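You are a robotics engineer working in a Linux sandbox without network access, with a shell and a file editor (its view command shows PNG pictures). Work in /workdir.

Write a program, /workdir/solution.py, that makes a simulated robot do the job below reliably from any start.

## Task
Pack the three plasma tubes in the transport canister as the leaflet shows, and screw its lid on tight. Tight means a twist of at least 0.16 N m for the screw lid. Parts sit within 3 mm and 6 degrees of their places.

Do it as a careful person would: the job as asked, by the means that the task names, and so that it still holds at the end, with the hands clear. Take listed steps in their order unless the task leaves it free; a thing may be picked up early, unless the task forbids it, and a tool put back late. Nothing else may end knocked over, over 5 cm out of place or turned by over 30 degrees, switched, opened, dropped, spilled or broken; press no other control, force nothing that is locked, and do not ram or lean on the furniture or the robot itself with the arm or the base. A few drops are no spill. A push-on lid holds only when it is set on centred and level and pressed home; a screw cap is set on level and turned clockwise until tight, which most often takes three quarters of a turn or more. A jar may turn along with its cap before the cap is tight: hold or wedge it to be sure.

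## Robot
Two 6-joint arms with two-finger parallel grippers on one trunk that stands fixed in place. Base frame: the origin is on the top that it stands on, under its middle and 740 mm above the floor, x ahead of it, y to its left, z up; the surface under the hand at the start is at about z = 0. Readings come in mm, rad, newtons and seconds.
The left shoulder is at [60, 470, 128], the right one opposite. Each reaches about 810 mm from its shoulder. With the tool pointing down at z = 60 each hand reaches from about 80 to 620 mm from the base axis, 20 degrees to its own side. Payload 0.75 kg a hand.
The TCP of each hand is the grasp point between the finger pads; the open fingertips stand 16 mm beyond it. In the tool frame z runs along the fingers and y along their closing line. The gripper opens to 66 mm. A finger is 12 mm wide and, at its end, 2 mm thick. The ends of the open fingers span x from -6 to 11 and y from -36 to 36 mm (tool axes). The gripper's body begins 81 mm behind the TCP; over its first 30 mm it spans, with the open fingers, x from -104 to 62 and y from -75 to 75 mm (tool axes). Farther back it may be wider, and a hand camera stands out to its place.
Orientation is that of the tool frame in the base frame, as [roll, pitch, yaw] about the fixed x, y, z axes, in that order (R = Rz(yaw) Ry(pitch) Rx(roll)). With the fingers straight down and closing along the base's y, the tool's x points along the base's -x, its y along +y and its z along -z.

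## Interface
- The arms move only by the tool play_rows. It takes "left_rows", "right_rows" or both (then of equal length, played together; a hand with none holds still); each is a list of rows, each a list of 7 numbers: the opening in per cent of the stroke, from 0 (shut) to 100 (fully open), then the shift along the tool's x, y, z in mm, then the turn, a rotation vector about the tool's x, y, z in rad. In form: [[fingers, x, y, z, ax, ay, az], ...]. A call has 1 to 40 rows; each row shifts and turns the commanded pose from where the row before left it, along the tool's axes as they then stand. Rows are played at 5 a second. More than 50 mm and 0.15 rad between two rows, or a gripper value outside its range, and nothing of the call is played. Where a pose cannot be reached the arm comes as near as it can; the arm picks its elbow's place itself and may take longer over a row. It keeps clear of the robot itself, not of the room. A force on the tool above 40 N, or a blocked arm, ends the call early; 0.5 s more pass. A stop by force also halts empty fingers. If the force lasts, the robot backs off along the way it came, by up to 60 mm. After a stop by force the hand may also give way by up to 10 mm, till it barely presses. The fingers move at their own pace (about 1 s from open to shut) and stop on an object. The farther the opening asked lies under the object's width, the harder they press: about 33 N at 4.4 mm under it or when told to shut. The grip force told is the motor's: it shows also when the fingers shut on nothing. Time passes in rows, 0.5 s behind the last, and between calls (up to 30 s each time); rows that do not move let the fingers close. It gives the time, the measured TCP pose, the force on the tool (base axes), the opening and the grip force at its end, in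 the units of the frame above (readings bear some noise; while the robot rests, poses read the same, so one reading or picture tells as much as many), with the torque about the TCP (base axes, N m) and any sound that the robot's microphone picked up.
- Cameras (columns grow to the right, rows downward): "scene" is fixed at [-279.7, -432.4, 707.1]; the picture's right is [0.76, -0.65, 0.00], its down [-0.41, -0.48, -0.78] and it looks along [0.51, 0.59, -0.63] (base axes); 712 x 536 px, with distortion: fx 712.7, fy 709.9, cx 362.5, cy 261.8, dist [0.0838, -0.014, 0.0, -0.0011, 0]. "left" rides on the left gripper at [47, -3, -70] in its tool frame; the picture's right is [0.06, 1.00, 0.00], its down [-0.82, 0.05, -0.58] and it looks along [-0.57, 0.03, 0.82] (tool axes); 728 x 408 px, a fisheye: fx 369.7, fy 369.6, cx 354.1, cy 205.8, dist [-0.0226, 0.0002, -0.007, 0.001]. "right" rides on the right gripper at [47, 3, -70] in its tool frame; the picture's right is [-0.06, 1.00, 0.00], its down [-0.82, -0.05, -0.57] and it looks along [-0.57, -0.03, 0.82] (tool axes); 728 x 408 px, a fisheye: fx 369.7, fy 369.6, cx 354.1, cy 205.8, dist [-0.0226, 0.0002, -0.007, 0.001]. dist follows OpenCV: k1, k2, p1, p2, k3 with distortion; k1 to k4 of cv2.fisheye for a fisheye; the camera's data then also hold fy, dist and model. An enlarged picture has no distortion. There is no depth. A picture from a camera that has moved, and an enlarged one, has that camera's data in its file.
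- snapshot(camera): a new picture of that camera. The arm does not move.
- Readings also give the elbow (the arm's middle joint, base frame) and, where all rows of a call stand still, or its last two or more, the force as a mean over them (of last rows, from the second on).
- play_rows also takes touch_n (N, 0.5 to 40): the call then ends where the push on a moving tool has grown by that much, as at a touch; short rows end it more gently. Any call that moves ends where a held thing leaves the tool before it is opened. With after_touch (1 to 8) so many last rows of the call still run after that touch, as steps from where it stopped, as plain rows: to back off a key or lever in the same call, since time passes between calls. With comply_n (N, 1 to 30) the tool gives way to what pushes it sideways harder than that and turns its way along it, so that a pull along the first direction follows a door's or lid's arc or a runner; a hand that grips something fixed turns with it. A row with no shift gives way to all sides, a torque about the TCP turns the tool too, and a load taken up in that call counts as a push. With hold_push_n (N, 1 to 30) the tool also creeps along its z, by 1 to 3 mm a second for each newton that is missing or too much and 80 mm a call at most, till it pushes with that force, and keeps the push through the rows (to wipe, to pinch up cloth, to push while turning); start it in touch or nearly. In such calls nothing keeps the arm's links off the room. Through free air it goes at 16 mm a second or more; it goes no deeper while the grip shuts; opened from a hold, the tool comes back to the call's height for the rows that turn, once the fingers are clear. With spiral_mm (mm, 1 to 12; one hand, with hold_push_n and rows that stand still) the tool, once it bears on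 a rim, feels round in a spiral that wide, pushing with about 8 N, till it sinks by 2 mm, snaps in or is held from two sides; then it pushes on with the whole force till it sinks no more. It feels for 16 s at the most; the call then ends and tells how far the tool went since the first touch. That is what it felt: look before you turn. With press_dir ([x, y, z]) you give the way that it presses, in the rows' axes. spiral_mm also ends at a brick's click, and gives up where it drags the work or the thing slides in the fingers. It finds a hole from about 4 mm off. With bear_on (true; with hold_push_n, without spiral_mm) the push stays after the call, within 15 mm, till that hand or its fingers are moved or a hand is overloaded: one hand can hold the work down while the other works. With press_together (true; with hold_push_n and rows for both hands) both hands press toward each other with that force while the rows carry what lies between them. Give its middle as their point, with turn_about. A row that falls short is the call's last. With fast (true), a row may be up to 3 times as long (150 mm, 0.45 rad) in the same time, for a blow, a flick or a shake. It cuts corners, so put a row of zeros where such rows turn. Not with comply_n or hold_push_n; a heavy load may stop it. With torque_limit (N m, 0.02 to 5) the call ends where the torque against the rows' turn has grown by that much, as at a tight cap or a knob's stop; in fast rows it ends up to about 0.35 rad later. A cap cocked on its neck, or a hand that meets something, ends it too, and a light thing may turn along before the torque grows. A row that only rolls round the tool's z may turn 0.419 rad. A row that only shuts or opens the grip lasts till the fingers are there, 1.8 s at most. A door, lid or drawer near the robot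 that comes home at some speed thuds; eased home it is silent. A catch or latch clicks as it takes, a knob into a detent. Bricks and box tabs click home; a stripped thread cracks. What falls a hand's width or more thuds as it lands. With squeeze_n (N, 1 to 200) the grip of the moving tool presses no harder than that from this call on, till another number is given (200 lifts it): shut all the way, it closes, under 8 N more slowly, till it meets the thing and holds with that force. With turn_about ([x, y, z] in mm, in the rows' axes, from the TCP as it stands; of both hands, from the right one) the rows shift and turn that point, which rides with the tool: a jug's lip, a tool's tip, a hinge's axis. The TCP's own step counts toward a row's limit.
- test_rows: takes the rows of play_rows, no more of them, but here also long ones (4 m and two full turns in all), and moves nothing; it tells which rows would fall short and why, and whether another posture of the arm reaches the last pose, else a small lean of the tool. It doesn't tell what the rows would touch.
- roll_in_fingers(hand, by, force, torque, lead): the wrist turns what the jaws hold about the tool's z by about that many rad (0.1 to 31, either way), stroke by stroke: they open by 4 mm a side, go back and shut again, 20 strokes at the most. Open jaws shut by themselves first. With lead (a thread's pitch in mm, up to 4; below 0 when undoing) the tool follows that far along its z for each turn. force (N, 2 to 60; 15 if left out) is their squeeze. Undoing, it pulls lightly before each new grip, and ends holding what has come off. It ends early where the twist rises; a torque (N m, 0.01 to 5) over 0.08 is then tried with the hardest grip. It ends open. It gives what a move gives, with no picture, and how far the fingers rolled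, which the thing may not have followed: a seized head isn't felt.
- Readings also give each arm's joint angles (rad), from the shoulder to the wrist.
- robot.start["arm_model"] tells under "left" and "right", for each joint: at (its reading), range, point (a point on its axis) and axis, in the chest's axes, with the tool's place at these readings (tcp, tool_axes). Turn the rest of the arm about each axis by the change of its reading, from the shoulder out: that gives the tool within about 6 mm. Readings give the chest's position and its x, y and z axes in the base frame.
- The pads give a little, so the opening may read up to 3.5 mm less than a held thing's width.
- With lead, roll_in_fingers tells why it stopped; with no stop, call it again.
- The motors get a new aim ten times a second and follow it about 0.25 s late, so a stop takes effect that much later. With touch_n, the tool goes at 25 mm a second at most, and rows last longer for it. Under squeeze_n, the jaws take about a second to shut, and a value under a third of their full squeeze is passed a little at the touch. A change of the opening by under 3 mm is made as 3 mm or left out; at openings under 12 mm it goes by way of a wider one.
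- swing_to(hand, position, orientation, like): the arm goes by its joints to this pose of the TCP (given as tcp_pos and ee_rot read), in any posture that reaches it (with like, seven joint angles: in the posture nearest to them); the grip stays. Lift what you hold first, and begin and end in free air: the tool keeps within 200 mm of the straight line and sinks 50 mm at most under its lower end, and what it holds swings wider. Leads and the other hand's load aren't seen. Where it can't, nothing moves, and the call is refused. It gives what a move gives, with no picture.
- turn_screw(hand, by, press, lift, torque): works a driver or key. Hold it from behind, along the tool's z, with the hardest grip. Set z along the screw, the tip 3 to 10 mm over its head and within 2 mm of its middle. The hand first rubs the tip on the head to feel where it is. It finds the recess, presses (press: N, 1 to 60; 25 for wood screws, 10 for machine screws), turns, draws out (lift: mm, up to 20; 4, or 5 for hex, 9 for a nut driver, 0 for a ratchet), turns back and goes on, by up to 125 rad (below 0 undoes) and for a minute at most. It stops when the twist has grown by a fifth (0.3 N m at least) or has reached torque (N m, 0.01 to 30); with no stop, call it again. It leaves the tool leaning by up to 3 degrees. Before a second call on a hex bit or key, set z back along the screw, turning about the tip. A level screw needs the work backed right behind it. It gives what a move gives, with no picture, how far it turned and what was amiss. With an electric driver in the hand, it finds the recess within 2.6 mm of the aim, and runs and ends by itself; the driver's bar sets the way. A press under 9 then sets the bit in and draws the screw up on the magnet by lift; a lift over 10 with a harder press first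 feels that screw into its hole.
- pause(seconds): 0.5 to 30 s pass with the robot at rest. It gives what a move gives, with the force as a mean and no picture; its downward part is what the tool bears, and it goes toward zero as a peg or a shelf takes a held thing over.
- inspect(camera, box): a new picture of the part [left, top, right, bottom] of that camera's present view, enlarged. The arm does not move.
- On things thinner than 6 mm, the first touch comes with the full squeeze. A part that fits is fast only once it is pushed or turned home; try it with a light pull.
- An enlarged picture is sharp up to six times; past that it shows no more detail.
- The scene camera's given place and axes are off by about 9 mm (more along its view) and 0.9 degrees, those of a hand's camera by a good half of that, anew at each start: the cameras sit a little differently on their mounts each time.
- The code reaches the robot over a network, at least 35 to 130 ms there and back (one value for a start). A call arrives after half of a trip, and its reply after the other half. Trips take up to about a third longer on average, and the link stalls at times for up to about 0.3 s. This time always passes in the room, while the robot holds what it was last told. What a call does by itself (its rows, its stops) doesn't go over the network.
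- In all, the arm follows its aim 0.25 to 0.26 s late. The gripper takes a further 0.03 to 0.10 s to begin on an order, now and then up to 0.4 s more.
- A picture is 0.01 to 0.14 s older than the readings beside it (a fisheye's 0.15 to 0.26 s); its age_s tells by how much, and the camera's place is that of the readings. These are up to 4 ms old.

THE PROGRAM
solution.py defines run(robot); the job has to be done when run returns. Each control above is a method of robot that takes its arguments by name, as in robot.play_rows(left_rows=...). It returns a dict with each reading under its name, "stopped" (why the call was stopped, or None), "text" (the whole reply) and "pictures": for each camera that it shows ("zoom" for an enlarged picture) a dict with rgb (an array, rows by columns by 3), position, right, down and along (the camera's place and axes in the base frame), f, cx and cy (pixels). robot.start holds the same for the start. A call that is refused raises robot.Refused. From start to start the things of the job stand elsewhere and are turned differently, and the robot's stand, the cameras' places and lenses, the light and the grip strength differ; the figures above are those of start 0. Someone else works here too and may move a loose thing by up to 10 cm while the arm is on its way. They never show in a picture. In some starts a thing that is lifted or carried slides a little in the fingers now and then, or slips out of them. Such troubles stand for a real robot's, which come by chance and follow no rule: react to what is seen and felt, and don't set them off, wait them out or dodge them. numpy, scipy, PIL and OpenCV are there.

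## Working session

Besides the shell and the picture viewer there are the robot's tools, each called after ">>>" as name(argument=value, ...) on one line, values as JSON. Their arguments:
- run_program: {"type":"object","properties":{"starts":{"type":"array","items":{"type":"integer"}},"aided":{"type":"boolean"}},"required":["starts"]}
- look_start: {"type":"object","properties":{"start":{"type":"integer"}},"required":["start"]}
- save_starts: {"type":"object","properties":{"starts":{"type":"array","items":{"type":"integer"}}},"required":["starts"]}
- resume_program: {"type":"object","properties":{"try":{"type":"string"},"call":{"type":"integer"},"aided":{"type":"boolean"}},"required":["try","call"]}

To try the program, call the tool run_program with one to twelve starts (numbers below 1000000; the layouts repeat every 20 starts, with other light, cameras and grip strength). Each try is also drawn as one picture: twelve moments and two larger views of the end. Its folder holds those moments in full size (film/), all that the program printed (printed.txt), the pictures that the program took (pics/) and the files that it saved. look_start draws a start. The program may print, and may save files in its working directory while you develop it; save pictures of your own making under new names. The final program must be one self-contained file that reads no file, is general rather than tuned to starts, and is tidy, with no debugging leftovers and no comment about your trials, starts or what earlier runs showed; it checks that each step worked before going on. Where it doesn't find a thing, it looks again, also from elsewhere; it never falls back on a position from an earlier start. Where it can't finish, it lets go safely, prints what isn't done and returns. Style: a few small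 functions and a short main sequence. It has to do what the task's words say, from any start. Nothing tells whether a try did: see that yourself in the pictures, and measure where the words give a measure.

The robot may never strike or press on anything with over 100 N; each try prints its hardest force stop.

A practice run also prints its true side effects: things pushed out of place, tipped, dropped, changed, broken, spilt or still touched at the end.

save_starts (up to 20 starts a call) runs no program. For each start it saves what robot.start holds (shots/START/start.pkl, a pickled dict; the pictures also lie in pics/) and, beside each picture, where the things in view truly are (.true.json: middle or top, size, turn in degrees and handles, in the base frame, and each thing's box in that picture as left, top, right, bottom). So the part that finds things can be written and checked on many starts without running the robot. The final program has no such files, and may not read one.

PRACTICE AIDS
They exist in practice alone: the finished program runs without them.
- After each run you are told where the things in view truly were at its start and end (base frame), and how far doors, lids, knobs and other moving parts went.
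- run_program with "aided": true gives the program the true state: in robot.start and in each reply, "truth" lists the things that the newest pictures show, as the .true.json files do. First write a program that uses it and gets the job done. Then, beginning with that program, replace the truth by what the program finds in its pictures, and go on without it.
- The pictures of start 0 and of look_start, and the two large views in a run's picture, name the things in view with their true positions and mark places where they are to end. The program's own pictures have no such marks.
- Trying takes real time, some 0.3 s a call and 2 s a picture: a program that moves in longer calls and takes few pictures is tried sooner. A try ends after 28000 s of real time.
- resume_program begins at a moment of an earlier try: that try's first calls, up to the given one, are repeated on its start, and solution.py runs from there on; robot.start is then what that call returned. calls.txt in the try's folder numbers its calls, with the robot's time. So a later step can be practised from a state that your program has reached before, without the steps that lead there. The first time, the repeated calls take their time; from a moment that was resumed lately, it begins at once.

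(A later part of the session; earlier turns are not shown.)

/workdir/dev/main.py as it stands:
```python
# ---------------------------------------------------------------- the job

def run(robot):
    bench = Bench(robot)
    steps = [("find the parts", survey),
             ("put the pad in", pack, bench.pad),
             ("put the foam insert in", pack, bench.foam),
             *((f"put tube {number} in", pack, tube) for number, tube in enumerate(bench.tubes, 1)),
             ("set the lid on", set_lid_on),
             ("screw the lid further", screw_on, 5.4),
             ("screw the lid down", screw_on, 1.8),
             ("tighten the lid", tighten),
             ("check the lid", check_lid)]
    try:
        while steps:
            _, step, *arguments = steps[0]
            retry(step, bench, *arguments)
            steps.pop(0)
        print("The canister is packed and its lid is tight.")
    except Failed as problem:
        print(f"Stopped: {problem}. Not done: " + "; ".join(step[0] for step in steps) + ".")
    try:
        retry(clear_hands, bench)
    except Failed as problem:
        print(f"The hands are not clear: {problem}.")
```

```bash
cd /workdir && cat dev/p5_arm.py dev/debug.py
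```

```text
# ---------------------------------------------------------------- arms

def finger_corners(gap, side):
    """The tip's near, far and outer corner and a point on the inner and the outer edge."""
    corners = np.array([[9, -0.1, TIP], [-0.9, -0.1, TIP], [9.1, 1.45, TIP], [-10.3, 2.5, -10], [14, 13.8, -10]])
    return (corners + Y * gap / 2) * [1, side, 1]


def finger_edges(eye, gap):
    lists = []
    for side in (1, -1):
        near, far, outer, inner_edge, outer_edge = finger_corners(gap, side)
        lists += [line(eye, 0.85 * near + 0.15 * far, 0.9 * far + 0.1 * near, side * Y, DARK, 10),
                  line(eye, 0.95 * far + 0.05 * inner_edge, inner_edge, side * Y, DARK, 12),
                  line(eye, 0.95 * outer + 0.05 * outer_edge, outer_edge, -side * Y - X, DARK, 12)]
    return joined(*lists)


def finger_hull(gap, side):
    near, far, outer, inner_edge, outer_edge = finger_corners(gap, side)
    return np.array([near, far, outer, far + 2.6 * (inner_edge - far), outer + 2.4 * (outer_edge - outer)])


def loft(*sections):
    """Points that fill a body given by its sections: z, the least and most x, the least and most y."""
    slices = [row for a, b in zip(sections, sections[1:]) for row in np.linspace(a, b, abs(a[0] - b[0]) // 8 + 2)]
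    return np.array([[x, y, z] for z, x0, x1, y0, y1 in slices
                     for x in np.linspace(x0, x1, int(x1 - x0) // 10 + 2)
                     for y in np.linspace(y0, y1, int(y1 - y0) // 12 + 2)])


FINGER = loft((16, -1, 9, 0, 3), (-10, -10, 14, 2, 14), (-50, -28, 28, 0, 26), (-81, -28, 28, 0, 26))
BODY = np.vstack([loft((-81, -30, 30, -75, 75), (-100, -30, 30, -75, 75)),
                  loft((-95, -102, -30, -21, 21), (-116, -111, -30, -21, 21), (-134, -73, -70, -21, 21)),
                  loft((-66, 40, 56, -18, 18), (-82, 30, 68, -18, 18), (-100, 30, 60, -18, 18)),
                  surface([(34, -z) for z in range(110, 201, 15)], 12)])


def hand_points(gap):
    finger = FINGER + Y * gap / 2
    return np.vstack([finger, finger * [1, -1, 1], BODY])


def holding(part, pitch=0.0):
    """A part's pose in the tool frame: gripped from its top, or across its middle (a tube: its cap) at a pitch."""
    axes = downward(0, pitch).T
    if pitch == 0:
        return pose([PAD_X, 0, TIP - part.depth + part.half], axes)
    return pose(np.array([PAD_X, 0, TIP - min(0.5 * part.radius, 0.3 * part.half)]) - axes[:, 2] * part.patch, axes)


def squashed_foam(eye, closing, gap):
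    """The outline of the foam when the fingers press it flat along their closing line."""
    scale = np.eye(3) + (gap / (2 * FOAM.radius) - 1) * np.outer(closing, closing)
    model = outline(inv(scale) @ eye, FOAM.profile, FOAM.tint, 120)
    return Edges(model.points @ scale, unit(model.normals @ inv(scale)), model.tints)


def find_in_fingers(view, part, tool, held, gap):
    """Fit a part that may have slid in the fingers or swung about their closing line."""
    model = partial(squashed_foam, closing=held[1, :3], gap=gap) if part is FOAM else part.edges
    pads, guesses = pose([PAD_X, 0, TIP - 6]), [tool @ held]
    swung = [tool @ nudged(pads, np.r_[0, 0, 0, 0, swing, 0]) @ inv(pads) @ held for swing in range(-36, 37, 3)]
    for reach in 5, 12:
        shifts = np.mgrid[-reach:reach:0.5, 0:1, -reach:2 * reach].reshape(3, -1).T @ tool[:3, :3].T
        guesses += likeliest([best_shift(view, model, guess, shifts, 0.8) for guess in swung], 4)
    fits = [fit(view, model, guess, 1.5, 3, 1) for guess in guesses]
    return max(fits, key=lambda found: found.share - norm((found.pose - tool @ held)[:3, 3]) / 200)


class Arm:
    """One arm with its load, and what has been learnt about its joint offsets, friction and camera."""

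    def __init__(self, robot, name):
        self.robot, self.name, self.side = robot, name, SIDES[name]
        self.offsets, self.calibrated = np.zeros(6), False
        self.mount = camera_mount(self.side)
        self.drag = np.zeros((2, 6))       # what the joints' friction has beyond its usual values
        self.opening = STROKE
        self.load = self.held = None
        self.attempts = 0                  # to bring the load in with the present grip
        self.note(robot.start)
        self.aim, self.adrift = self.q.copy(), True      # the commanded joints, and whether they are a guess

    def note(self, reply):
        axes = Rotation.from_euler("xyz", reply[self.name + "_ee_rot"]).as_matrix()
        self.bend = 1 if reply[self.name + "_joint angles"][5] > 0 else -1
        self.q = joints_for(self.side, pose(reply[self.name + "_tcp_pos"], axes), self.bend)
        self.gap = reply[self.name + "_finger_gap"]
        self.torque = reply[self.name + "_wrist_torque"][2]

    def call(self, control, **arguments):
        """Use a control of the robot and note its readings. Fails if it is cut short or the load is lost."""
        try:
            reply = control(**arguments)
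        except self.robot.Refused as refusal:
            raise Failed(f"the {self.name} arm refused: {refusal}") from None
        self.note(reply)
        stopped = reply["stopped"] or "out of reach" in reply["text"]
        if stopped:
            self.aim, self.adrift = self.q.copy(), True
            self.note(self.robot.pause(seconds=2))
        if self.load and self.gap < self.load.part.radius:
            lost, self.load = self.load, None
            raise Missing(f"the {lost.part.name} has left the fingers")
        if stopped:
            raise Failed(f"the {self.name} arm was stopped")

    def pose(self, q=None):
        return tool_pose(self.side, (self.q if q is None else q) + self.offsets)

    def joints(self, frame, bend=None):
        return joints_for(self.side, frame, bend or self.bend) - self.offsets

    def heading(self, place):
        """The direction from the shoulder to a place."""
        return np.arctan2(*(place - shoulder(self.side))[1::-1])

    def load_pose(self):
        return self.pose() @ self.held

    # ---- moving

    def play(self, rows, **options):
        """Play rows, then rest."""
        rows = [[100 * self.opening / STROKE, *map(float, row)] for row in [*rows, *np.zeros((4, 6))]]
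        for first in range(0, len(rows), 40):
            self.call(self.robot.play_rows, **{self.name + "_rows": rows[first:first + 40]}, **options)

    def rows_to(self, aim):
        """Rows that take the commanded joints to these values."""
        for count in itertools.count(2):
            frames = [tool_pose(self.side, q) for q in np.linspace(self.aim, aim, count)]
            steps = [inv(a) @ b for a, b in zip(frames, frames[1:])]
            rows = [np.r_[step[:3, 3], turn_of(step[:3, :3])] for step in steps]
            if all(norm(row[:3]) < 45 and norm(row[3:]) < 0.135 for row in rows):
                self.aim = aim
                return rows

    def drive(self, path, free=True):
        """Go through joint values, leading each joint's command by what its friction takes."""
        rows, last, way = [], self.q.copy(), np.zeros(6)
        for q in np.clip(path, JOINT_LOW, JOINT_HIGH):
            moving, (back, on) = np.abs(q - last) > 0.001, friction(q) + self.drag
            way, last = np.where(moving, q - last, way), np.where(moving, q, last)
            rows += self.rows_to(np.where(moving, q + np.where(way > 0, on, back), self.aim))
        self.play(rows)
        if free and not self.adrift:
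            self.drag += 0.15 * np.clip(last - self.q, -0.01, 0.01) * [way < 0, way > 0]

    def swing(self, q):
        """Command joint values outright."""
        frame, self.adrift = tool_pose(self.side, q), False
        self.call(self.robot.swing_to, hand=self.name, position=frame[:3, 3].tolist(), like=np.insert(q, 2, 0).tolist(),
                  orientation=Rotation.from_matrix(frame[:3, :3]).as_euler("xyz").tolist())
        self.aim = q

    def sweep(self, goal):
        """Go straight to joint values. Rows cannot lead through a straight wrist, so that bit is swung."""
        start = self.q.copy()
        if start[4] * goal[4] < 0:
            near, far = (start + (goal - start) * np.clip((bent - start[4]) / (goal[4] - start[4]), 0, 1)
                         for bent in (0.3 * self.bend, -0.3 * self.bend))
            self.sweep(near)
            self.swing(far)
            start = far
        self.drive(np.linspace(start, goal, int(np.abs((goal - start) * [2, 2, 2, 1, 1, 1]).max() / 0.12) + 2)[1:])
        if self.adrift:
            self.swing(self.aim)

    def move(self, goal, step=25.0, free=True):
        """Go to a pose in a straight line. It is not free if the hand may touch something."""
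        start = self.pose()
        swing, shift = turn_of(start[:3, :3].T @ goal[:3, :3]), goal[:3, 3] - start[:3, 3]
        count = int(max(norm(shift) / step, norm(swing) / 0.1)) + 1
        self.drive([self.joints(pose(start[:3, 3] + t * shift, start[:3, :3] @ turn(t * swing)))
                    for t in np.arange(1, count + 1) / count], free)

    def settle(self, goal):
        """Move to a pose and correct what the soft joints leave."""
        for tolerance in 0.7, 0.7, 0.8, 0.8, 1, 1, 1.5, 3:
            self.move(goal)
            if norm((self.pose() - goal)[:3, 3] * [1, 1, 0.5]) < tolerance:
                return
        raise Failed(f"the {self.name} hand does not get to its place")

    def descend(self, goal):
        """Go down to a pose in short stages; gives False as soon as something holds the hand up."""
        drop = max((self.pose() - goal)[2, 3], 1)
        for above in np.linspace(drop, 0, int(drop / 9) + 2)[1:]:
            self.move(shifted(goal, above * Z), 4, free=False)
            if (self.pose() - goal)[2, 3] > above + max(4, drop / 5):
                return False
        return True

    def press(self, frames, force):
        """Go through poses while pushing down: the soft joints are aimed beyond them by what gives the force."""
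        levers = np.array([(self.pose(self.q + dq) - self.pose())[2, 3] for dq in 1e-5 * np.eye(6)]) / 1e-2
        extra, (back, on) = -force * levers / STIFFNESS, friction(self.q) + self.drag
        lead = (back + on) / 2
        if force:
            lead[1:3] = np.where(extra > 0, on, back)[1:3]
        self.adrift = True
        self.play([row for frame in frames for row in self.rows_to(self.joints(frame) + lead + extra)])

    def relax(self):
        self.press([self.pose()], 0)

    def roll_to(self, joint):
        """Roll the wrist alone."""
        self.play(self.rows_to(np.r_[self.aim[:5], joint]))

    def grip(self, squeeze):
        self.opening = 0.0
        self.play([], squeeze_n=squeeze)

    def open(self, opening=STROKE):
        self.load, self.opening = None, opening
        if abs(self.gap - opening) > 2:
            self.play([])

    # ---- looking

    def picture(self, centre, radius):
        """An enlarged picture of a ball given in the tool frame."""
        lens = self.robot.start["pictures"][self.name]
        p = apply(inv(self.mount), centre)
        u, v = np.array([lens["cx"], lens["cy"]]) + lens["f"] * angle(p, Z) * unit(p[:2])
        half = max(lens["f"] * np.arctan(radius / norm(p)), 55)
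        height, width = lens["rgb"].shape[:2]
        u, v = np.clip(u, 0, width), np.clip(v, 0, height)
        tall = max(min(0.6 * half, v, height - v), 16)
        box = [max(u - half, 0), max(v - tall, 0), min(u + half, width), min(v + tall, height)]
        return self.robot.inspect(camera=self.name, box=[int(b) for b in box])["pictures"]["zoom"]

    def look(self, centre, radius):
        """A view of a ball given in the base frame."""
        picture = self.picture(apply(inv(self.pose()), centre), radius)
        view = View(picture, self.pose() @ self.mount)
        for side in (1, -1):
            view.hide(apply(self.pose(), finger_hull(self.gap, side)))
        return view

    def find_mount(self):
        """Find where the camera sits from where it sees the open fingers."""
        given = camera_mount(self.side)
        view = View(self.picture(np.array([0, 0, 12.0]), 52), given)
        model = partial(finger_edges, gap=self.gap)
        shifts = np.mgrid[-11:11.1, -11:11.1, -18:18.1:2].reshape(3, -1).T @ view.axes.T
        found = fit(view, model, best_shift(view, model, pose(), shifts, 0.8)[0], 2, 0.1, 0.3)
        if found.share < 0.7:
            raise Failed(f"the {self.name} camera does not see its fingers")
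        self.mount = inv(found.pose) @ given

    def calibrate(self, sightings):
        """Find the joint offsets that make sightings (joints, canister in the tool frame) agree; gives its pose."""
        def unknowns(x):
            return x[:6] * DEG, nudged(pose(Z * TIP), np.r_[0, 0, 0, x[9:]]) @ pose(-Z * TIP)

        def misfit(x):
            offsets, twist = unknowns(x)
            seen = np.array([tool_pose(self.side, q + offsets) @ twist @ held for q, held in sightings])
            return np.r_[x[:6] / [1, 0.7, 0.7, 3, 2.5, 1.5], (x[8] - CANISTER.half) / 1.5, x[9:] / 0.4,
                         (seen[:, :3, 3] - x[6:9]).ravel() / 0.4, seen[:, :2, 2].ravel() / (0.2 * DEG)]
        best = least_squares(misfit, np.zeros(12))
        if np.abs(best.fun[10:]).max() > 6:
            raise Failed("the views of the canister do not agree")
        self.offsets, twist = unknowns(best.x)
        return pose(best.x[6:9]), twist




# ---- development logging
import pickle, time
np.set_printoptions(precision=2, suppress=True, linewidth=200)
LOG, TEXT, STATE, MOVES = [], [], {'n': 0}, []
def say(*a):
    TEXT.append(f"[{STATE['n']} p{len(LOG)-1} t{STATE.get('t',0):.0f}] " + " ".join(f"{x:.2f}" if isinstance(x, (float, np.floating)) else str(x) for x in a))
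_print = print
QUIET = False
def print(*a):
    say('PRINT', *a); QUIET or _print(*a)
class Spy:
    def __init__(s, robot):
        s._r, s.start, s.Refused = robot, robot.start, robot.Refused
        STATE['truth'] = robot.start.get('truth')
    def __getattr__(s, name):
        def call(**kw):
            STATE['n'] += 1
            r = getattr(s._r, name)(**kw)
            if r.get('truth') and r.get('pictures'): STATE['truth'] = r['truth']
            if 'time_s' in r: STATE['read'] = {k: v for k, v in r.items() if k not in ('pictures', 'truth')}; STATE['t'] = r['time_s']
            if 'out of reach' in r['text']: say('SHORT', [l[:230] for l in r['text'].split('\n') if 'out of reach' in l])
            if r.get('stopped'): say('STOPPED', name, r['stopped'][:200])
            snd = [l[:160] for l in r['text'].split('\n') if l.strip() and not l.startswith(('left', 'right', 'time_s', 'chest', 'stop')) and name not in ('inspect', 'snapshot')]
            if snd and name != 'swing_to': say('TEXT', snd)
            if name in ('inspect', 'snapshot'):
                p = dict(list(r['pictures'].values())[0]); p['jpg'] = cv2.imencode('.jpg', p.pop('rgb')[:, :, ::-1], [1, 95, cv2.IMWRITE_JPEG_SAMPLING_FACTOR, cv2.IMWRITE_JPEG_SAMPLING_FACTOR_444])[1].tobytes()
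                LOG.append(dict(n=STATE['n'], cam=kw['camera'], pic=p, truth=r.get('truth'), read=STATE.get('read'), fits=[], step=STATE.get('step')))
            return r
        return call
def fp(T): return 'None' if T is None else f"{np.round(T[:3,3],1)} ax{np.round(T[:3,2],2)}"
def tru(name, near=None):
    T = [t for t in STATE['truth'] or [] if name.split()[0] in t['name'] and 'board' not in t['name'] and 'leaflet' not in t['name']]
    if near is not None: T.sort(key=lambda t: np.linalg.norm(np.array(t['centre'][:2]) - near[:2]))
    return f"T{T[0]['centre']} t{T[0]['tilt']} y{T[0]['yaw']}" if T else ''
def wrap(owner, name, after=None, before=None):
    old = getattr(owner, name) if owner else globals()[name]
    def new(*a, **k):
        if before: before(*a, **k)
        r = old(*a, **k)
        if after: after(r, *a, **k)
        return r
    setattr(owner, name, new) if owner else globals().__setitem__(name, new)
def _looked(v, self, *a):
    v.entry = LOG[-1]; v.entry['view'] = dict(eye=v.eye, axes=v.axes)
    LOG[-1].update(tool=self.pose(), mount=self.mount.copy(), gap=self.gap, q=self.q.copy(), offsets=self.offsets.copy(), args=a)
wrap(Arm, 'look', _looked)
def _fitted(r, view, model, *a, **k):
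    e = getattr(view, 'entry', LOG[-1])
    e['fits'].append((view.project(apply(r.pose, model(apply(inv(r.pose), view.eye)).points)).astype(np.float32), r.share))
    e['hidden'] = np.packbits(view.hidden[::4, ::4]); STATE['fit'] = r
wrap(None, 'fit', _fitted)
def _rwu(r, view, part, found):
    getattr(view, 'entry', LOG[-1])['fits'].append((view.project(apply(r.pose, part.edges(apply(inv(r.pose), view.eye)).points)).astype(np.float32), r.share))
    say('  see', part.name, fp(r.pose), r.share, r.visible, 'FLIP' * int(r.pose[:3, 2] @ found.pose[:3, 2] < 0), tru(part.name, r.pose[:3, 3]))
wrap(None, 'right_way_up', _rwu)
wrap(Arm, 'find_mount', lambda r, a: say('mount', a.name, STATE['fit'].share))
wrap(None, 'calibrate', lambda r, b, a: say('calib', a.name, a.offsets / DEG, b.canister.place))
wrap(None, 'check_load', lambda r, a: say('  load', fp(a.held), STATE['fit'].share, STATE['fit'].visible, 'gap', a.gap))
wrap(None, 'close_on', lambda r, b, a, t, h, p: say('  gripped', a.name, t.part.name, 'gap', a.gap, 'cost', p.cost, 'bend', p.bend, 'off', (inv(t.pose) @ a.pose() @ h)[:3, 3], 'q', a.q))
wrap(None, 'lower', lambda r, a, g: say('  lowered', (a.pose() - g)[:3, 3], STATE['read'][a.name + '_ft_force']), lambda a, g: say('  hover', (a.pose() - g)[:3, 3]))
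wrap(None, 'excess', lambda r, b, t: say('  excess', t.part.name, r, tru(t.part.name, inside(b, t, 50))))
wrap(None, 'see_holes', lambda r, b, a: say('  holes', np.degrees(np.arctan2(b.holes[1, 0], b.holes[0, 0]))))
wrap(None, 'stand', lambda r, a, *k: say('  stood'))
wrap(None, 'pry', lambda r, a: say('  pried'))
wrap(None, 'plan_tightening', lambda r, *a: say('  tightening', r[0].name, r[1].cost, r[1].bend, r[3].cost, r[4] - r[0].heading(a[0].lid.place)))
wrap(None, 'twist_tight', lambda r, a: say('  twist', r, STATE.pop('tz')))
wrap(Arm, 'roll_to', lambda r, a, j: STATE.setdefault('tz', []).append(a.torque))
def _step(step, *a, **k):
    STATE['step'] = step.__name__; say('STEP', *(x.part.name for x in a if isinstance(x, Thing)), *[n for n, f in globals().items() if f is step][:1])
wrap(None, 'retry', None, _step)
def _played(r, self, rows, **k):
    n = self.name; R = STATE['read']
    MOVES.append(dict(n=STATE['n'], arm=n, aim=self.aim.copy(), q=self.q.copy(), at=self.pose()[:3, 3], F=R[n+'_ft_force'], T=R[n+'_wrist_torque'], gap=self.gap))
wrap(Arm, 'play', _played)
_run = run
def run(robot):
    t0 = time.time()
    try:
        _run(Spy(robot))
    except Exception:
        import traceback; say(traceback.format_exc()); _print('CRASH', traceback.format_exc()[-400:])
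    say('END real', time.time() - t0)
    pickle.dump(LOG, open('log.pkl', 'wb')); pickle.dump(MOVES, open('moves.pkl', 'wb')); open('say.txt', 'w').write("\n".join(TEXT) + "\n")
wrap(None, 'find_leaflet', lambda r, b, a: say('leaflet', a.name, b.leaflet[:2, 3], np.degrees(np.arctan2(b.leaflet[1, 0], b.leaflet[0, 0]))))
wrap(None, 'agree', lambda r, b, a, p: say('agree', p[0] - p[1], b.left.offsets[0] / DEG, b.right.offsets[0] / DEG))
```

```bash
cd /workdir && dev/build.sh dev/main.py && cat dev/leaf.py dev/show.sh && cat dev/t_drop.py && cat dev/t_plan.py
```

```text
1796 solution.py
import pickle,sys,glob,numpy as np
for d in sys.argv[1:]:
    try: L=pickle.load(open(d+'/log.pkl','rb'))
    except Exception as e: continue
    last=None; lastn=None
    for i,e in enumerate(L):
        for t in e.get('truth') or []:
            if 'leaflet' in t['name']:
                c=np.array(t['centre'])
                if last is not None and np.linalg.norm(c-last)>1.5: print(d, 'between call', lastn, 'and', e['n'], 'p',i, e['step'], last, '->', c, t['yaw'])
                last,lastn=c,e['n']
#!/bin/bash
# show.sh RUN [from-pattern]: the log without the calibration views
awk -v p="${2:-calib left}" '$0~p{f=1} f' /workdir/runs/$1/say.txt | cut -c1-${3:-170}
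import sys; sys.argv, args = sys.argv[:1], sys.argv[1:]
exec(open('/workdir/dev/t_plan.py').read().split("if __name__")[0])
N=int(args[0]); stats={}
for s in map(int,args[2:]):
    rng=np.random.default_rng(s)
    for name in args[1].split(','):
        for k in range(N):
            b=make(s); bring_in_reach(b,b.canister); t=b.tubes[0] if name=='tube' else getattr(b,name); TRACE.clear()
            for o in b.pad,b.foam,*b.tubes:
                if o is t: break
                o.pose=None; b.packed.append(o)
            start=t.place.copy()
            if name=='tube': t.lie=FALLEN_TUBE
            for _ in range(200):
                u=rng.uniform(); p=(u*start+(1-u)*b.canister.place)*[1,1,0]+np.r_[rng.normal(0,50,2),0]
                ax=around(np.array(rng.uniform(0,6.283))) if name!='pad' else Z
                T=pose(p,turn_onto(Z,ax)); T=shifted(T,-t.part.foot(T)*Z); H=apply(T,surface([(t.part.radius,z) for z in np.linspace(-t.part.half,t.part.half,9)],24))
                on=[rect(H,LB[s],110,120),rect(H,TB[s],150,170)]
                if any(o.max()<0 for o in on): T=shifted(T,10*Z); H=H+10*Z
                elif any(o.min()<0 for o in on): continue
                g=[gap_to(o,H).min() for o in b.solids(t)]+[b.gap_to_leaflet(H).min()+10]
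                if min(g)>1 and p[0]>-40: break
            else: continue
            t.note(T); ok=True
            try: sim(b,t)
            except Failed as e: ok=False; print(s,name,T[:3,3].round().astype(int),ax[:2],f'gaps {min(g[:-7]):.0f} stand {g[-7]:.0f} leaf {g[-1]:.0f}',e,' '.join(TRACE)[:60],flush=True)
            stats.setdefault(name,[]).append(ok)
print({k:(sum(v),len(v)) for k,v in stats.items()})
"""offline planning study: layouts + displaced things"""
import sys,pickle,glob,re,json,time; sys.path.insert(0,'/workdir/dev')
exec(''.join(open(f).read() for f in sorted(glob.glob('/workdir/dev/p[1-8]_*.py'))))
np.set_printoptions(precision=1, suppress=True, linewidth=200)
LEAF={0:(429,-20,-111),1:(383,17,-93),2:(355,-152,-84),3:(399,15,-106),4:(368,79,-90),5:(380,60,-91),6:(390,-61,-102),7:(413,-137,-104),8:(452,-41,-77),9:(411,51,-80),10:(401,-25,-96),11:(355,-45,-84),12:(447,-103,-85),13:(425,-22,-84),14:(396,-6,-93),15:(438,-18,-80),16:(383,-36,-96),17:(387,-147,-87),18:(384,-32,-80),19:(370,83,-95)}
LB={0:(142,-187,-99),1:(126,-206,-117),2:(51,-278,-78),3:(108,-186,-123),4:(51,-180,-56),5:(29,-246,-81),6:(146,-245,-94),7:(161,-302,-96),8:(146,-223,-94),9:(180,-197,-118),10:(98,-176,-75),11:(33,-140,-90),12:(182,-214,-96),13:(203,-122,-70),14:(62,-157,-125),15:(151,-171,-88),16:(114,-198,-76),17:(176,-276,-104),18:(55,-128,-94),19:(127,-142,-98)}
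TB={0:(146,218,-91),1:(144,235,-95),2:(121,173,-87),3:(98,210,-90),4:(80,189,-98),5:(151,144,-96),6:(100,176,-76),7:(144,112,-93),8:(106,184,-102),9:(99,199,-104),10:(148,210,-90),11:(85,260,-90),12:(145,160,-91),13:(190,258,-79),14:(118,236,-84),15:(164,204,-92),16:(124,204,-82),17:(160,99,-80),18:(98,260,-90),19:(98,210,-90)}
class R: pass
def rect(P,c,w,h):
    l=apply(inv(pose([c[0],c[1],0],turn(Z*c[2]*DEG))),P); return np.maximum(abs(l[...,0])-w/2,abs(l[...,1])-h/2)
def make(s):
    r=R(); r.start=pickle.load(open(f'/workdir/shots/{s}/start.pkl','rb')); b=Bench(r)
    for a in b.left,b.right:
        a.calibrated=True; a.bend=1; a.q=a.joints(pose([190,-380*a.side,240],downward(0)),1)
    txt=open(glob.glob(f'/workdir/runs/04[56]_start{100+s}/say.txt')[0]).read(); txt=txt[:txt.index('STEP pad')]
    tubes=[]
    for m in re.finditer(r'see ([a-z ]+) \[(.*?)\] ax\[(.*?)\] ([\d.]+) ([\d.]+)',txt):
        n=m[1]; T=pose(np.array(m[2].split(),float),turn_onto(Z,unit(np.array(m[3].split(),float))))
        if float(m[4])<0.75: continue
        if n=='tube':
            if all(norm(T[:3,3]-t[:3,3])>15 for t in tubes): tubes.append(T)
        else: {'canister':b.canister,'pad':b.pad,'foam insert':b.foam,'lid':b.lid}[n].note(T)
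    for t,T in zip(b.tubes,tubes): t.note(T)
    b.rack=[post(t.place*[1,1,0],t.place*[1,1,0]+38*Z,25) for t in b.tubes]
    b.covered=(rect(TABLE,LB[s],110,120)<4)|(rect(TABLE,TB[s],150,170)<4)
    x,y,yaw=LEAF[s]; b.leaflet=pose([x,y,0],turn(Z*(yaw+90)*DEG))@pose([-100,0,0])
    return b
TRACE=[]
def take(bench,arm,thing,held,plan):
    TRACE.append(f"take {thing.part.name[:4]} {arm.name[0]} p{np.degrees(angle(held[:3,2],-Z)):.0f} c{plan.cost:.1f}")
    thing.pose=None; arm.load,arm.held,arm.attempts=thing,held,0; arm.q=arm.joints(plan.frames[2],plan.bend); arm.bend=plan.bend; arm.gap=2*thing.part.radius
    if thing.part is RACKED_TUBE: thing.lie=FALLEN_TUBE
def _goto(arm,frame,bend=None):
    arm.bend=bend or arm.bend; arm.q=arm.joints(frame)
Arm.move=lambda a,g,*x,**k: _goto(a,g)
def _go(b,a,g,bend=1): b.visited=g; _goto(a,g,bend)
Bench.go=_go
_choose=Bench.choose
def _gb(b,arm,options,opening,purpose,but=None):
    plan=b.choose(arm,options,opening,but)
    if plan.cost==np.inf: raise Failed(f"the {arm.name} hand has no room to {purpose}")
    TRACE.append(f"go c{plan.cost:.1f}"); b.go(arm,plan.frames[0],plan.bend); return plan.frames
Bench.go_best=_gb
def stand(arm,level=0):
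    t=arm.load; T=arm.load_pose(); T=shifted(T,(level-t.part.foot(T))*Z)
    if abs(T[2,2])>0.7:
        T=pose(T[:3,3]*[1,1,0]+(t.part.half+level)*Z, np.eye(3) if T[2,2]>0 or t.part is not LID else turn(X*np.pi))
    t.note(T); arm.load=None; TRACE.append(f"stood {t.place.round().astype(int)}")
def sim(b,thing):
    arm=fetch(b,thing); plan=b.choose(arm,ways_in(b,thing,arm,arm.held),arm.gap,b.canister)
    TRACE.append(f"in c{plan.cost:.1f}")
    if plan.cost==np.inf: raise Failed('no way in')
    arm.load=None; b.packed.append(thing)
def views(b,arm):
    c=b.canister.place
    return sum(b.rate(arm,[viewpoint(c+10*Z,arm.heading(c)+arm.side*yaw,pitch,140)],1,STROKE,None)<np.inf for yaw,pitch in ((0,-0.3),(-0.9,-0.3),(-1.5,0),(0.9,-0.3),(0,-0.6),(0.5,0),(-0.5,-0.55)))
if __name__=='__main__':
  for s in map(int,sys.argv[1:]):
    b=make(s); TRACE.clear()
    try:
        for t in b.pad,b.foam,*b.tubes,b.lid: sim(b,t); TRACE.append('|')
        b.lid.lie=LID_ON_CANISTER; b.lid.note(pose(b.canister.place*[1,1,0]+80*Z)); b.canister.pose=None
        w=plan_tightening(b,holding(LID._replace(depth=14))); TRACE.append(f"tight {w[1].cost:.1f} {w[3].cost:.1f}")
    except Failed as e: TRACE.append(f'FAILED {e}')
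    print(s,' '.join(TRACE).replace('take ','').replace(' c',' '),flush=True)
```

>>> run_program(starts=[42,0,15,18,3,8], aided=true)

```text
start 42: the program ran to its end; ended at 710 s after 358 calls; force stops 0; side effects: none; picture: runs/049_start42/film.png
truly, at the start (base frame, mm): transport canister middle [100.0, -89.0, 31.0], turned -127.0 degrees; absorbent pad middle [43.0, 230.0, 18.0], turned 20.0 degrees; foam insert middle [175.0, 271.0, 30.0], turned -48.0 degrees; plasma tube middle [88.0, 131.0, 51.0], turned -87.0 degrees; plasma tube middle [128.0, 134.0, 51.0], turned -87.0 degrees; plasma tube middle [168.0, 136.0, 51.0], turned -87.0 degrees; screw lid middle [131.0, -206.0, 34.0], turned -111.0 degrees; canister leaflet middle [355.0, -152.0, 133.0], turned -84.0 degrees; tube board middle [121.0, 173.0, 19.0], turned -87.0 degrees; lid board middle [51.0, -278.0, 7.0], turned -78.0 degrees
truly, at the end (base frame, mm): transport canister middle [107.0, -41.0, 31.0], turned -148.0 degrees; foam insert middle [107.0, -42.0, 45.0], turned -79.0 degrees; plasma tube middle [96.0, -44.0, 61.0], turned -126.0 degrees; screw lid middle [107.0, -41.0, 80.0], turned 70.0 degrees; lid board middle [51.0, -278.0, 7.0], turned -78.0 degrees; canister leaflet middle [355.0, -152.0, 133.0], turned -84.0 degrees; tube board middle [121.0, 173.0, 19.0], turned -87.0 degrees
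The lid has taken a twist of 0.54 N m.
The canister is packed and its lid is tight.

start 0: the program ran to its end; ended at 971 s after 456 calls; force stops 0; side effects: none; picture: runs/049_start0/film.png
truly, at the start (base frame, mm): transport canister middle [179.0, 17.0, 31.0], turned -112.0 degrees; absorbent pad middle [112.0, 249.0, 18.0], turned -91.0 degrees; foam insert middle [262.0, 267.0, 25.0], turned 132.0 degrees; plasma tube middle [110.0, 179.0, 51.0], turned -91.0 degrees; plasma tube middle [150.0, 178.0, 51.0], turned -91.0 degrees; plasma tube middle [190.0, 177.0, 51.0], turned -91.0 degrees; screw lid middle [245.0, -232.0, 30.0], turned 177.0 degrees; canister leaflet middle [429.0, -20.0, 133.0], turned -111.0 degrees; lid board middle [142.0, -187.0, 7.0], turned -99.0 degrees; tube board middle [146.0, 218.0, 19.0], turned -91.0 degrees
truly, at the end (base frame, mm): transport canister middle [187.0, 17.0, 31.0], turned -132.0 degrees; absorbent pad middle [186.0, 18.0, 12.0], turned -95.0 degrees; foam insert middle [187.0, 17.0, 45.0], turned 128.0 degrees; plasma tube middle [196.0, 24.0, 61.0], turned -97.0 degrees; plasma tube middle [176.0, 21.0, 61.0], turned -123.0 degrees; screw lid middle [187.0, 17.0, 80.0], turned -91.0 degrees; tube board middle [146.0, 219.0, 19.0], turned -91.0 degrees; lid board middle [142.0, -187.0, 7.0], turned -99.0 degrees
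the lid lies differently; trying again
the lid lies differently; trying again
the lid lies differently; trying again
the lid lies differently; trying again
The lid has taken a twist of 0.45 N m.
The canister is packed and its lid is tight.

start 15: the program ran to its end; ended at 747 s after 376 calls; force stops 0; side effects: none; picture: runs/049_start15/film.png
truly, at the start (base frame, mm): transport canister middle [143.0, -28.0, 31.0], turned -81.0 degrees; absorbent pad middle [67.0, 139.0, 15.0], turned 108.0 degrees; foam insert middle [229.0, 290.0, 32.0], turned 111.0 degrees; plasma tube middle [128.0, 165.0, 51.0], turned -92.0 degrees; plasma tube middle [168.0, 164.0, 51.0], turned -92.0 degrees; plasma tube middle [208.0, 162.0, 51.0], turned -92.0 degrees; screw lid middle [247.0, -176.0, 30.0], turned 94.0 degrees; canister leaflet middle [438.0, -18.0, 133.0], turned -80.0 degrees; lid board middle [151.0, -171.0, 7.0], turned -88.0 degrees; tube board middle [164.0, 204.0, 19.0], turned -92.0 degrees
truly, at the end (base frame, mm): transport canister middle [149.0, -34.0, 31.0], turned -99.0 degrees; foam insert middle [150.0, -34.0, 45.0], turned 58.0 degrees; plasma tube middle [160.0, -41.0, 61.0], turned -112.0 degrees; plasma tube middle [150.0, -22.0, 61.0], turned -113.0 degrees; plasma tube middle [139.0, -40.0, 61.0], turned -127.0 degrees; screw lid middle [149.0, -34.0, 80.0], turned -126.0 degrees; tube board middle [164.0, 204.0, 19.0], turned -92.0 degrees; lid board middle [151.0, -171.0, 7.0], turned -88.0 degrees
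The lid has taken a twist of 0.44 N m.
The canister is packed and its lid is tight.

start 18: the program ran to its end; ended at 831 s after 395 calls; force stops 0; side effects: none; picture: runs/049_start18/film.png
truly, at the start (base frame, mm): transport canister middle [146.0, 54.0, 31.0], turned -119.0 degrees; absorbent pad middle [106.0, 338.0, 17.0], turned -115.0 degrees; foam insert middle [208.0, 324.0, 30.0], turned -13.0 degrees; plasma tube middle [63.0, 220.0, 51.0], turned -90.0 degrees; plasma tube middle [103.0, 220.0, 51.0], turned -90.0 degrees; plasma tube middle [143.0, 220.0, 51.0], turned -90.0 degrees; screw lid middle [103.0, -133.0, 41.0], turned -116.0 degrees; tube board middle [98.0, 260.0, 19.0], turned -90.0 degrees
truly, at the end (base frame, mm): transport canister middle [136.0, 18.0, 31.0], turned -143.0 degrees; absorbent pad middle [135.0, 18.0, 12.0], turned -90.0 degrees; foam insert middle [136.0, 19.0, 45.0], turned -65.0 degrees; plasma tube middle [147.0, 13.0, 61.0], turned -95.0 degrees; screw lid middle [136.0, 18.0, 80.0], turned 56.0 degrees; tube board middle [98.0, 261.0, 19.0], turned -90.0 degrees; lid board middle [55.0, -128.0, 7.0], turned -94.0 degrees; canister leaflet middle [384.0, -32.0, 133.0], turned -80.0 degrees
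The lid has taken a twist of 0.37 N m.
The canister is packed and its lid is tight.

start 3: the program ran to its end; ended at 688 s after 343 calls; force stops 0; side effects: none; picture: runs/049_start3/film.png
truly, at the start (base frame, mm): transport canister middle [117.0, -16.0, 31.0], turned -97.0 degrees; absorbent pad middle [20.0, 264.0, 18.0], turned 94.0 degrees; foam insert middle [203.0, 276.0, 30.0], turned 45.0 degrees; plasma tube middle [63.0, 170.0, 51.0], turned -90.0 degrees; plasma tube middle [103.0, 170.0, 51.0], turned -90.0 degrees; plasma tube middle [143.0, 170.0, 51.0], turned -90.0 degrees; screw lid middle [160.0, -145.0, 38.0], turned -35.0 degrees; tube board middle [98.0, 210.0, 19.0], turned -90.0 degrees; canister leaflet middle [399.0, 15.0, 133.0], turned -106.0 degrees
truly, at the end (base frame, mm): transport canister middle [127.0, -22.0, 31.0], turned -116.0 degrees; absorbent pad middle [127.0, -22.0, 12.0], turned 89.0 degrees; foam insert middle [127.0, -21.0, 45.0], turned 12.0 degrees; plasma tube middle [116.0, -17.0, 61.0], turned -110.0 degrees; plasma tube middle [131.0, -33.0, 61.0], turned -111.0 degrees; plasma tube middle [137.0, -13.0, 61.0], turned -110.0 degrees; screw lid middle [127.0, -22.0, 80.0], turned 105.0 degrees; tube board middle [98.0, 210.0, 19.0], turned -90.0 degrees; lid board middle [108.0, -186.0, 7.0], turned -123.0 degrees; canister leaflet middle [399.0, 15.0, 133.0], turned -106.0 degrees
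The lid has taken a twist of 0.61 N m.
The canister is packed and its lid is tight.

start 8: the program ran to its end; ended at 742 s after 371 calls; force stops 0; side effects: none; picture: runs/049_start8/film.png
truly, at the start (base frame, mm): transport canister middle [162.0, 31.0, 31.0], turned -67.0 degrees; absorbent pad middle [141.0, 259.0, 17.0], turned 109.0 degrees; foam insert middle [274.0, 290.0, 25.0], turned 178.0 degrees; plasma tube middle [64.0, 152.0, 51.0], turned -102.0 degrees; plasma tube middle [103.0, 144.0, 51.0], turned -102.0 degrees; plasma tube middle [142.0, 136.0, 51.0], turned -102.0 degrees; screw lid middle [167.0, -134.0, 30.0], turned 175.0 degrees; canister leaflet middle [452.0, -41.0, 133.0], turned -77.0 degrees; lid board middle [146.0, -223.0, 7.0], turned -95.0 degrees; tube board middle [106.0, 184.0, 19.0], turned -102.0 degrees
truly, at the end (base frame, mm): transport canister middle [162.0, 23.0, 31.0], turned -87.0 degrees; absorbent pad middle [163.0, 23.0, 12.0], turned 28.0 degrees; foam insert middle [163.0, 23.0, 45.0], turned 116.0 degrees; plasma tube middle [153.0, 30.0, 61.0], turned -122.0 degrees; screw lid middle [162.0, 23.0, 80.0], turned 146.0 degrees; lid board middle [146.0, -223.0, 7.0], turned -95.0 degrees; tube board middle [106.0, 184.0, 19.0], turned -102.0 degrees; canister leaflet middle [452.0, -41.0, 133.0], turned -77.0 degrees
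The lid has taken a twist of 0.38 N m.
The canister is packed and its lid is tight.
```

```bash
cd /workdir && python3 dev/leaf.py runs/049_start*; python3 dev/t_leaf4.py 'runs/049_start*' | tail -12; dev/show.sh 049_start0 "STEP set_lid_on" 190 | head -90
```

```text
049_start0 free: 20 n254 [ 9. 32. 16.] wrist 77
049_start15 free: 7 n247 [-111.  -21. -116.] wrist 120
049_start18 free: 15 n128 [-111.  -10. -116.] wrist 102
[234 p62 t474] STEP set_lid_on
[238 p63 t489]   see lid [ 244.5 -233.9   31.8] ax[ 0.   -0.03  1.  ] 0.94 1.00 FLIP T[245.0, -232.0, 30.0] t180 y177.0
[238 p63 t489] PRINT the lid lies differently; trying again
[242 p64 t499]   see lid [ 244.3 -233.9   30.3] ax[ 0.  0. -1.] 0.95 1.00 FLIP T[245.0, -232.0, 30.0] t180 y177.0
[242 p64 t499] PRINT the lid lies differently; trying again
[246 p65 t512]   see lid [ 244.9 -233.1   31.4] ax[ 0.01  0.   -1.  ] 0.92 1.00  T[245.0, -232.0, 30.0] t180 y177.0
[252 p65 t524]   gripped right lid gap 58.60 cost 4.80 bend 1 off [ 1.56  0.23 -0.57] q [ 0.43 -0.03  2.62  1.39  0.7   0.84]
[257 p66 t537]   load [ 3.2 -0.1  8.1] ax[-0.7  -0.01  0.71] 0.93 0.80 gap 58.60
[264 p66 t551]   stood
[269 p67 t564]   see lid [ 222.  -279.9   32.3] ax[-0.96  0.27 -0.04] 0.91 1.00 FLIP T[225.0, -279.0, 30.0] t90 y-104.0
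[269 p67 t564] PRINT the lid lies differently; trying again
[273 p68 t577]   see lid [ 221.7 -280.3   30.5] ax[-0.97  0.25 -0.  ] 0.99 1.00  T[225.0, -279.0, 30.0] t90 y-104.0
[279 p68 t588]   gripped right lid gap 58.60 cost 2.03 bend 1 off [ 1.64 -0.15  1.12] q [ 1.47  0.02  2.54 -0.93  1.01  2.45]
[284 p69 t602]   load [0.5 0.1 8.8] ax[ 0.64 -0.01 -0.77] 0.90 0.78 gap 58.60
[290 p69 t614]   stood
[295 p70 t623]   see lid [ 227.4 -289.2   30. ] ax[ 0.01  0.01 -1.  ] 0.95 1.00 FLIP T[229.0, -288.0, 30.0] t180 y-151.0
[295 p70 t623] PRINT the lid lies differently; trying again
[299 p71 t633]   see lid [ 227.1 -289.8   30.2] ax[ 0.02  0.   -1.  ] 0.98 1.00  T[229.0, -288.0, 30.0] t180 y-151.0
[304 p71 t643]   gripped right lid gap 58.60 cost 4.25 bend 1 off [-0.81 -0.53  0.93] q [ 1.45 -0.    2.58 -0.98  0.99  2.5 ]
[309 p72 t657]   load [ 2.6 -0.   6.6] ax[0.72 0.   0.69] 0.94 0.77 gap 58.60
[316 p72 t671]   stood
[321 p73 t684]   see lid [ 226.4 -288.1   32.2] ax[ 0.97 -0.25  0.01] 0.98 1.00  T[228.0, -286.0, 30.0] t90 y76.0
[325 p73 t693]   gripped right lid gap 58.60 cost 2.80 bend 1 off [0.25 0.49 0.12] q [ 0.25  0.25  2.29  0.75  1.29 -0.15]
[330 p74 t706]   load [ 3.4 -0.1  7.6] ax[-0.71 -0.   -0.71] 0.94 0.77 gap 58.60
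[337 p74 t720]   stood
[342 p75 t728]   see lid [ 229.4 -288.7   31.1] ax[-0.01  0.    1.  ] 0.97 1.00  T[231.0, -287.0, 30.0] t0 y-116.0
[346 p75 t736]   gripped right lid gap 58.60 cost 1.13 bend 1 off [-0.61  0.4   1.32] q [ 0.84 -0.18  2.4   0.    0.9  -2.26]
[350 p76 t745]   load [ 3.7 -0.1 22.3] ax[ 0.01  0.   -1.  ] 0.97 0.77 gap 58.60
[351 p77 t745]   see canister [192.4  18.7  32.2] ax[ 0. -0.  1.] 0.88 0.61  T[191.0, 19.0, 31.0] t0 y-113.0
[352 p78 t745]   holes -64.34
[364 p78 t775] STEP screw_on
[369 p79 t789]   see lid [191.   16.9  84.5] ax[-0.01 -0.    1.  ] 0.97 1.00  T[190.0, 18.0, 83.0] t0 y-21.0
[375 p79 t800]   gripped right lid gap 58.60 cost 0.74 bend 1 off [0.92 0.26 0.16] q [ 1.31  0.54  1.2   0.02  1.38 -2.56]
[380 p79 t817] STEP screw_on
[384 p80 t827]   see lid [190.7  15.7  81.9] ax[-0.01  0.    1.  ] 0.98 1.00  T[190.0, 17.0, 80.0] t0 y30.0
[391 p80 t840]   gripped right lid gap 58.90 cost 0.41 bend 1 off [ 0.44 -0.12 -0.76] q [ 1.31  0.56  1.18  0.02  1.38 -0.86]
[395 p80 t849] STEP tighten
[395 p80 t849]   tightening right 0.92 1 0.18 -0.30
[400 p81 t860]   see lid [188.9  14.1  81.4] ax[-0.01 -0.01  1.  ] 0.98 1.00  T[188.0, 17.0, 80.0] t0 y-73.0
[411 p82 t884]   see lid [189.2  22.1  78.6] ax[0. 0. 1.] 0.94 1.00  T[188.0, 17.0, 80.0] t0 y-72.0
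[415 p82 t892]   gripped left lid gap 58.60 cost 0.18 bend 1 off [-0.19  0.19 -0.25] q [ 1.29  0.42  1.38  0.06  1.32 -0.85]
[444 p82 t939]   twist 0.45 [-0.02, 0.01, 0.17, 0.24, 0.22, 0.27, 0.22, 0.24, 0.28, 0.27, 0.34, 0.31, 0.31, 0.3, 0.03, -0.01, 0.18, 0.32, 0.32, 0.34, 0.31, 0.31, 0.46, 0.01]
[444 p82 t939] PRINT The lid has taken a twist of 0.45 N m.
[451 p82 t958] STEP check_lid
[455 p83 t966]   see lid [186.9  14.8  81.1] ax[-0. -0.  1.] 0.98 1.00  T[187.0, 17.0, 80.0] t0 y-91.0
[455 p83 t966] PRINT The canister is packed and its lid is tight.
[455 p83 t966] STEP clear_hands
[456 p83 t971] END real 1010.11
```

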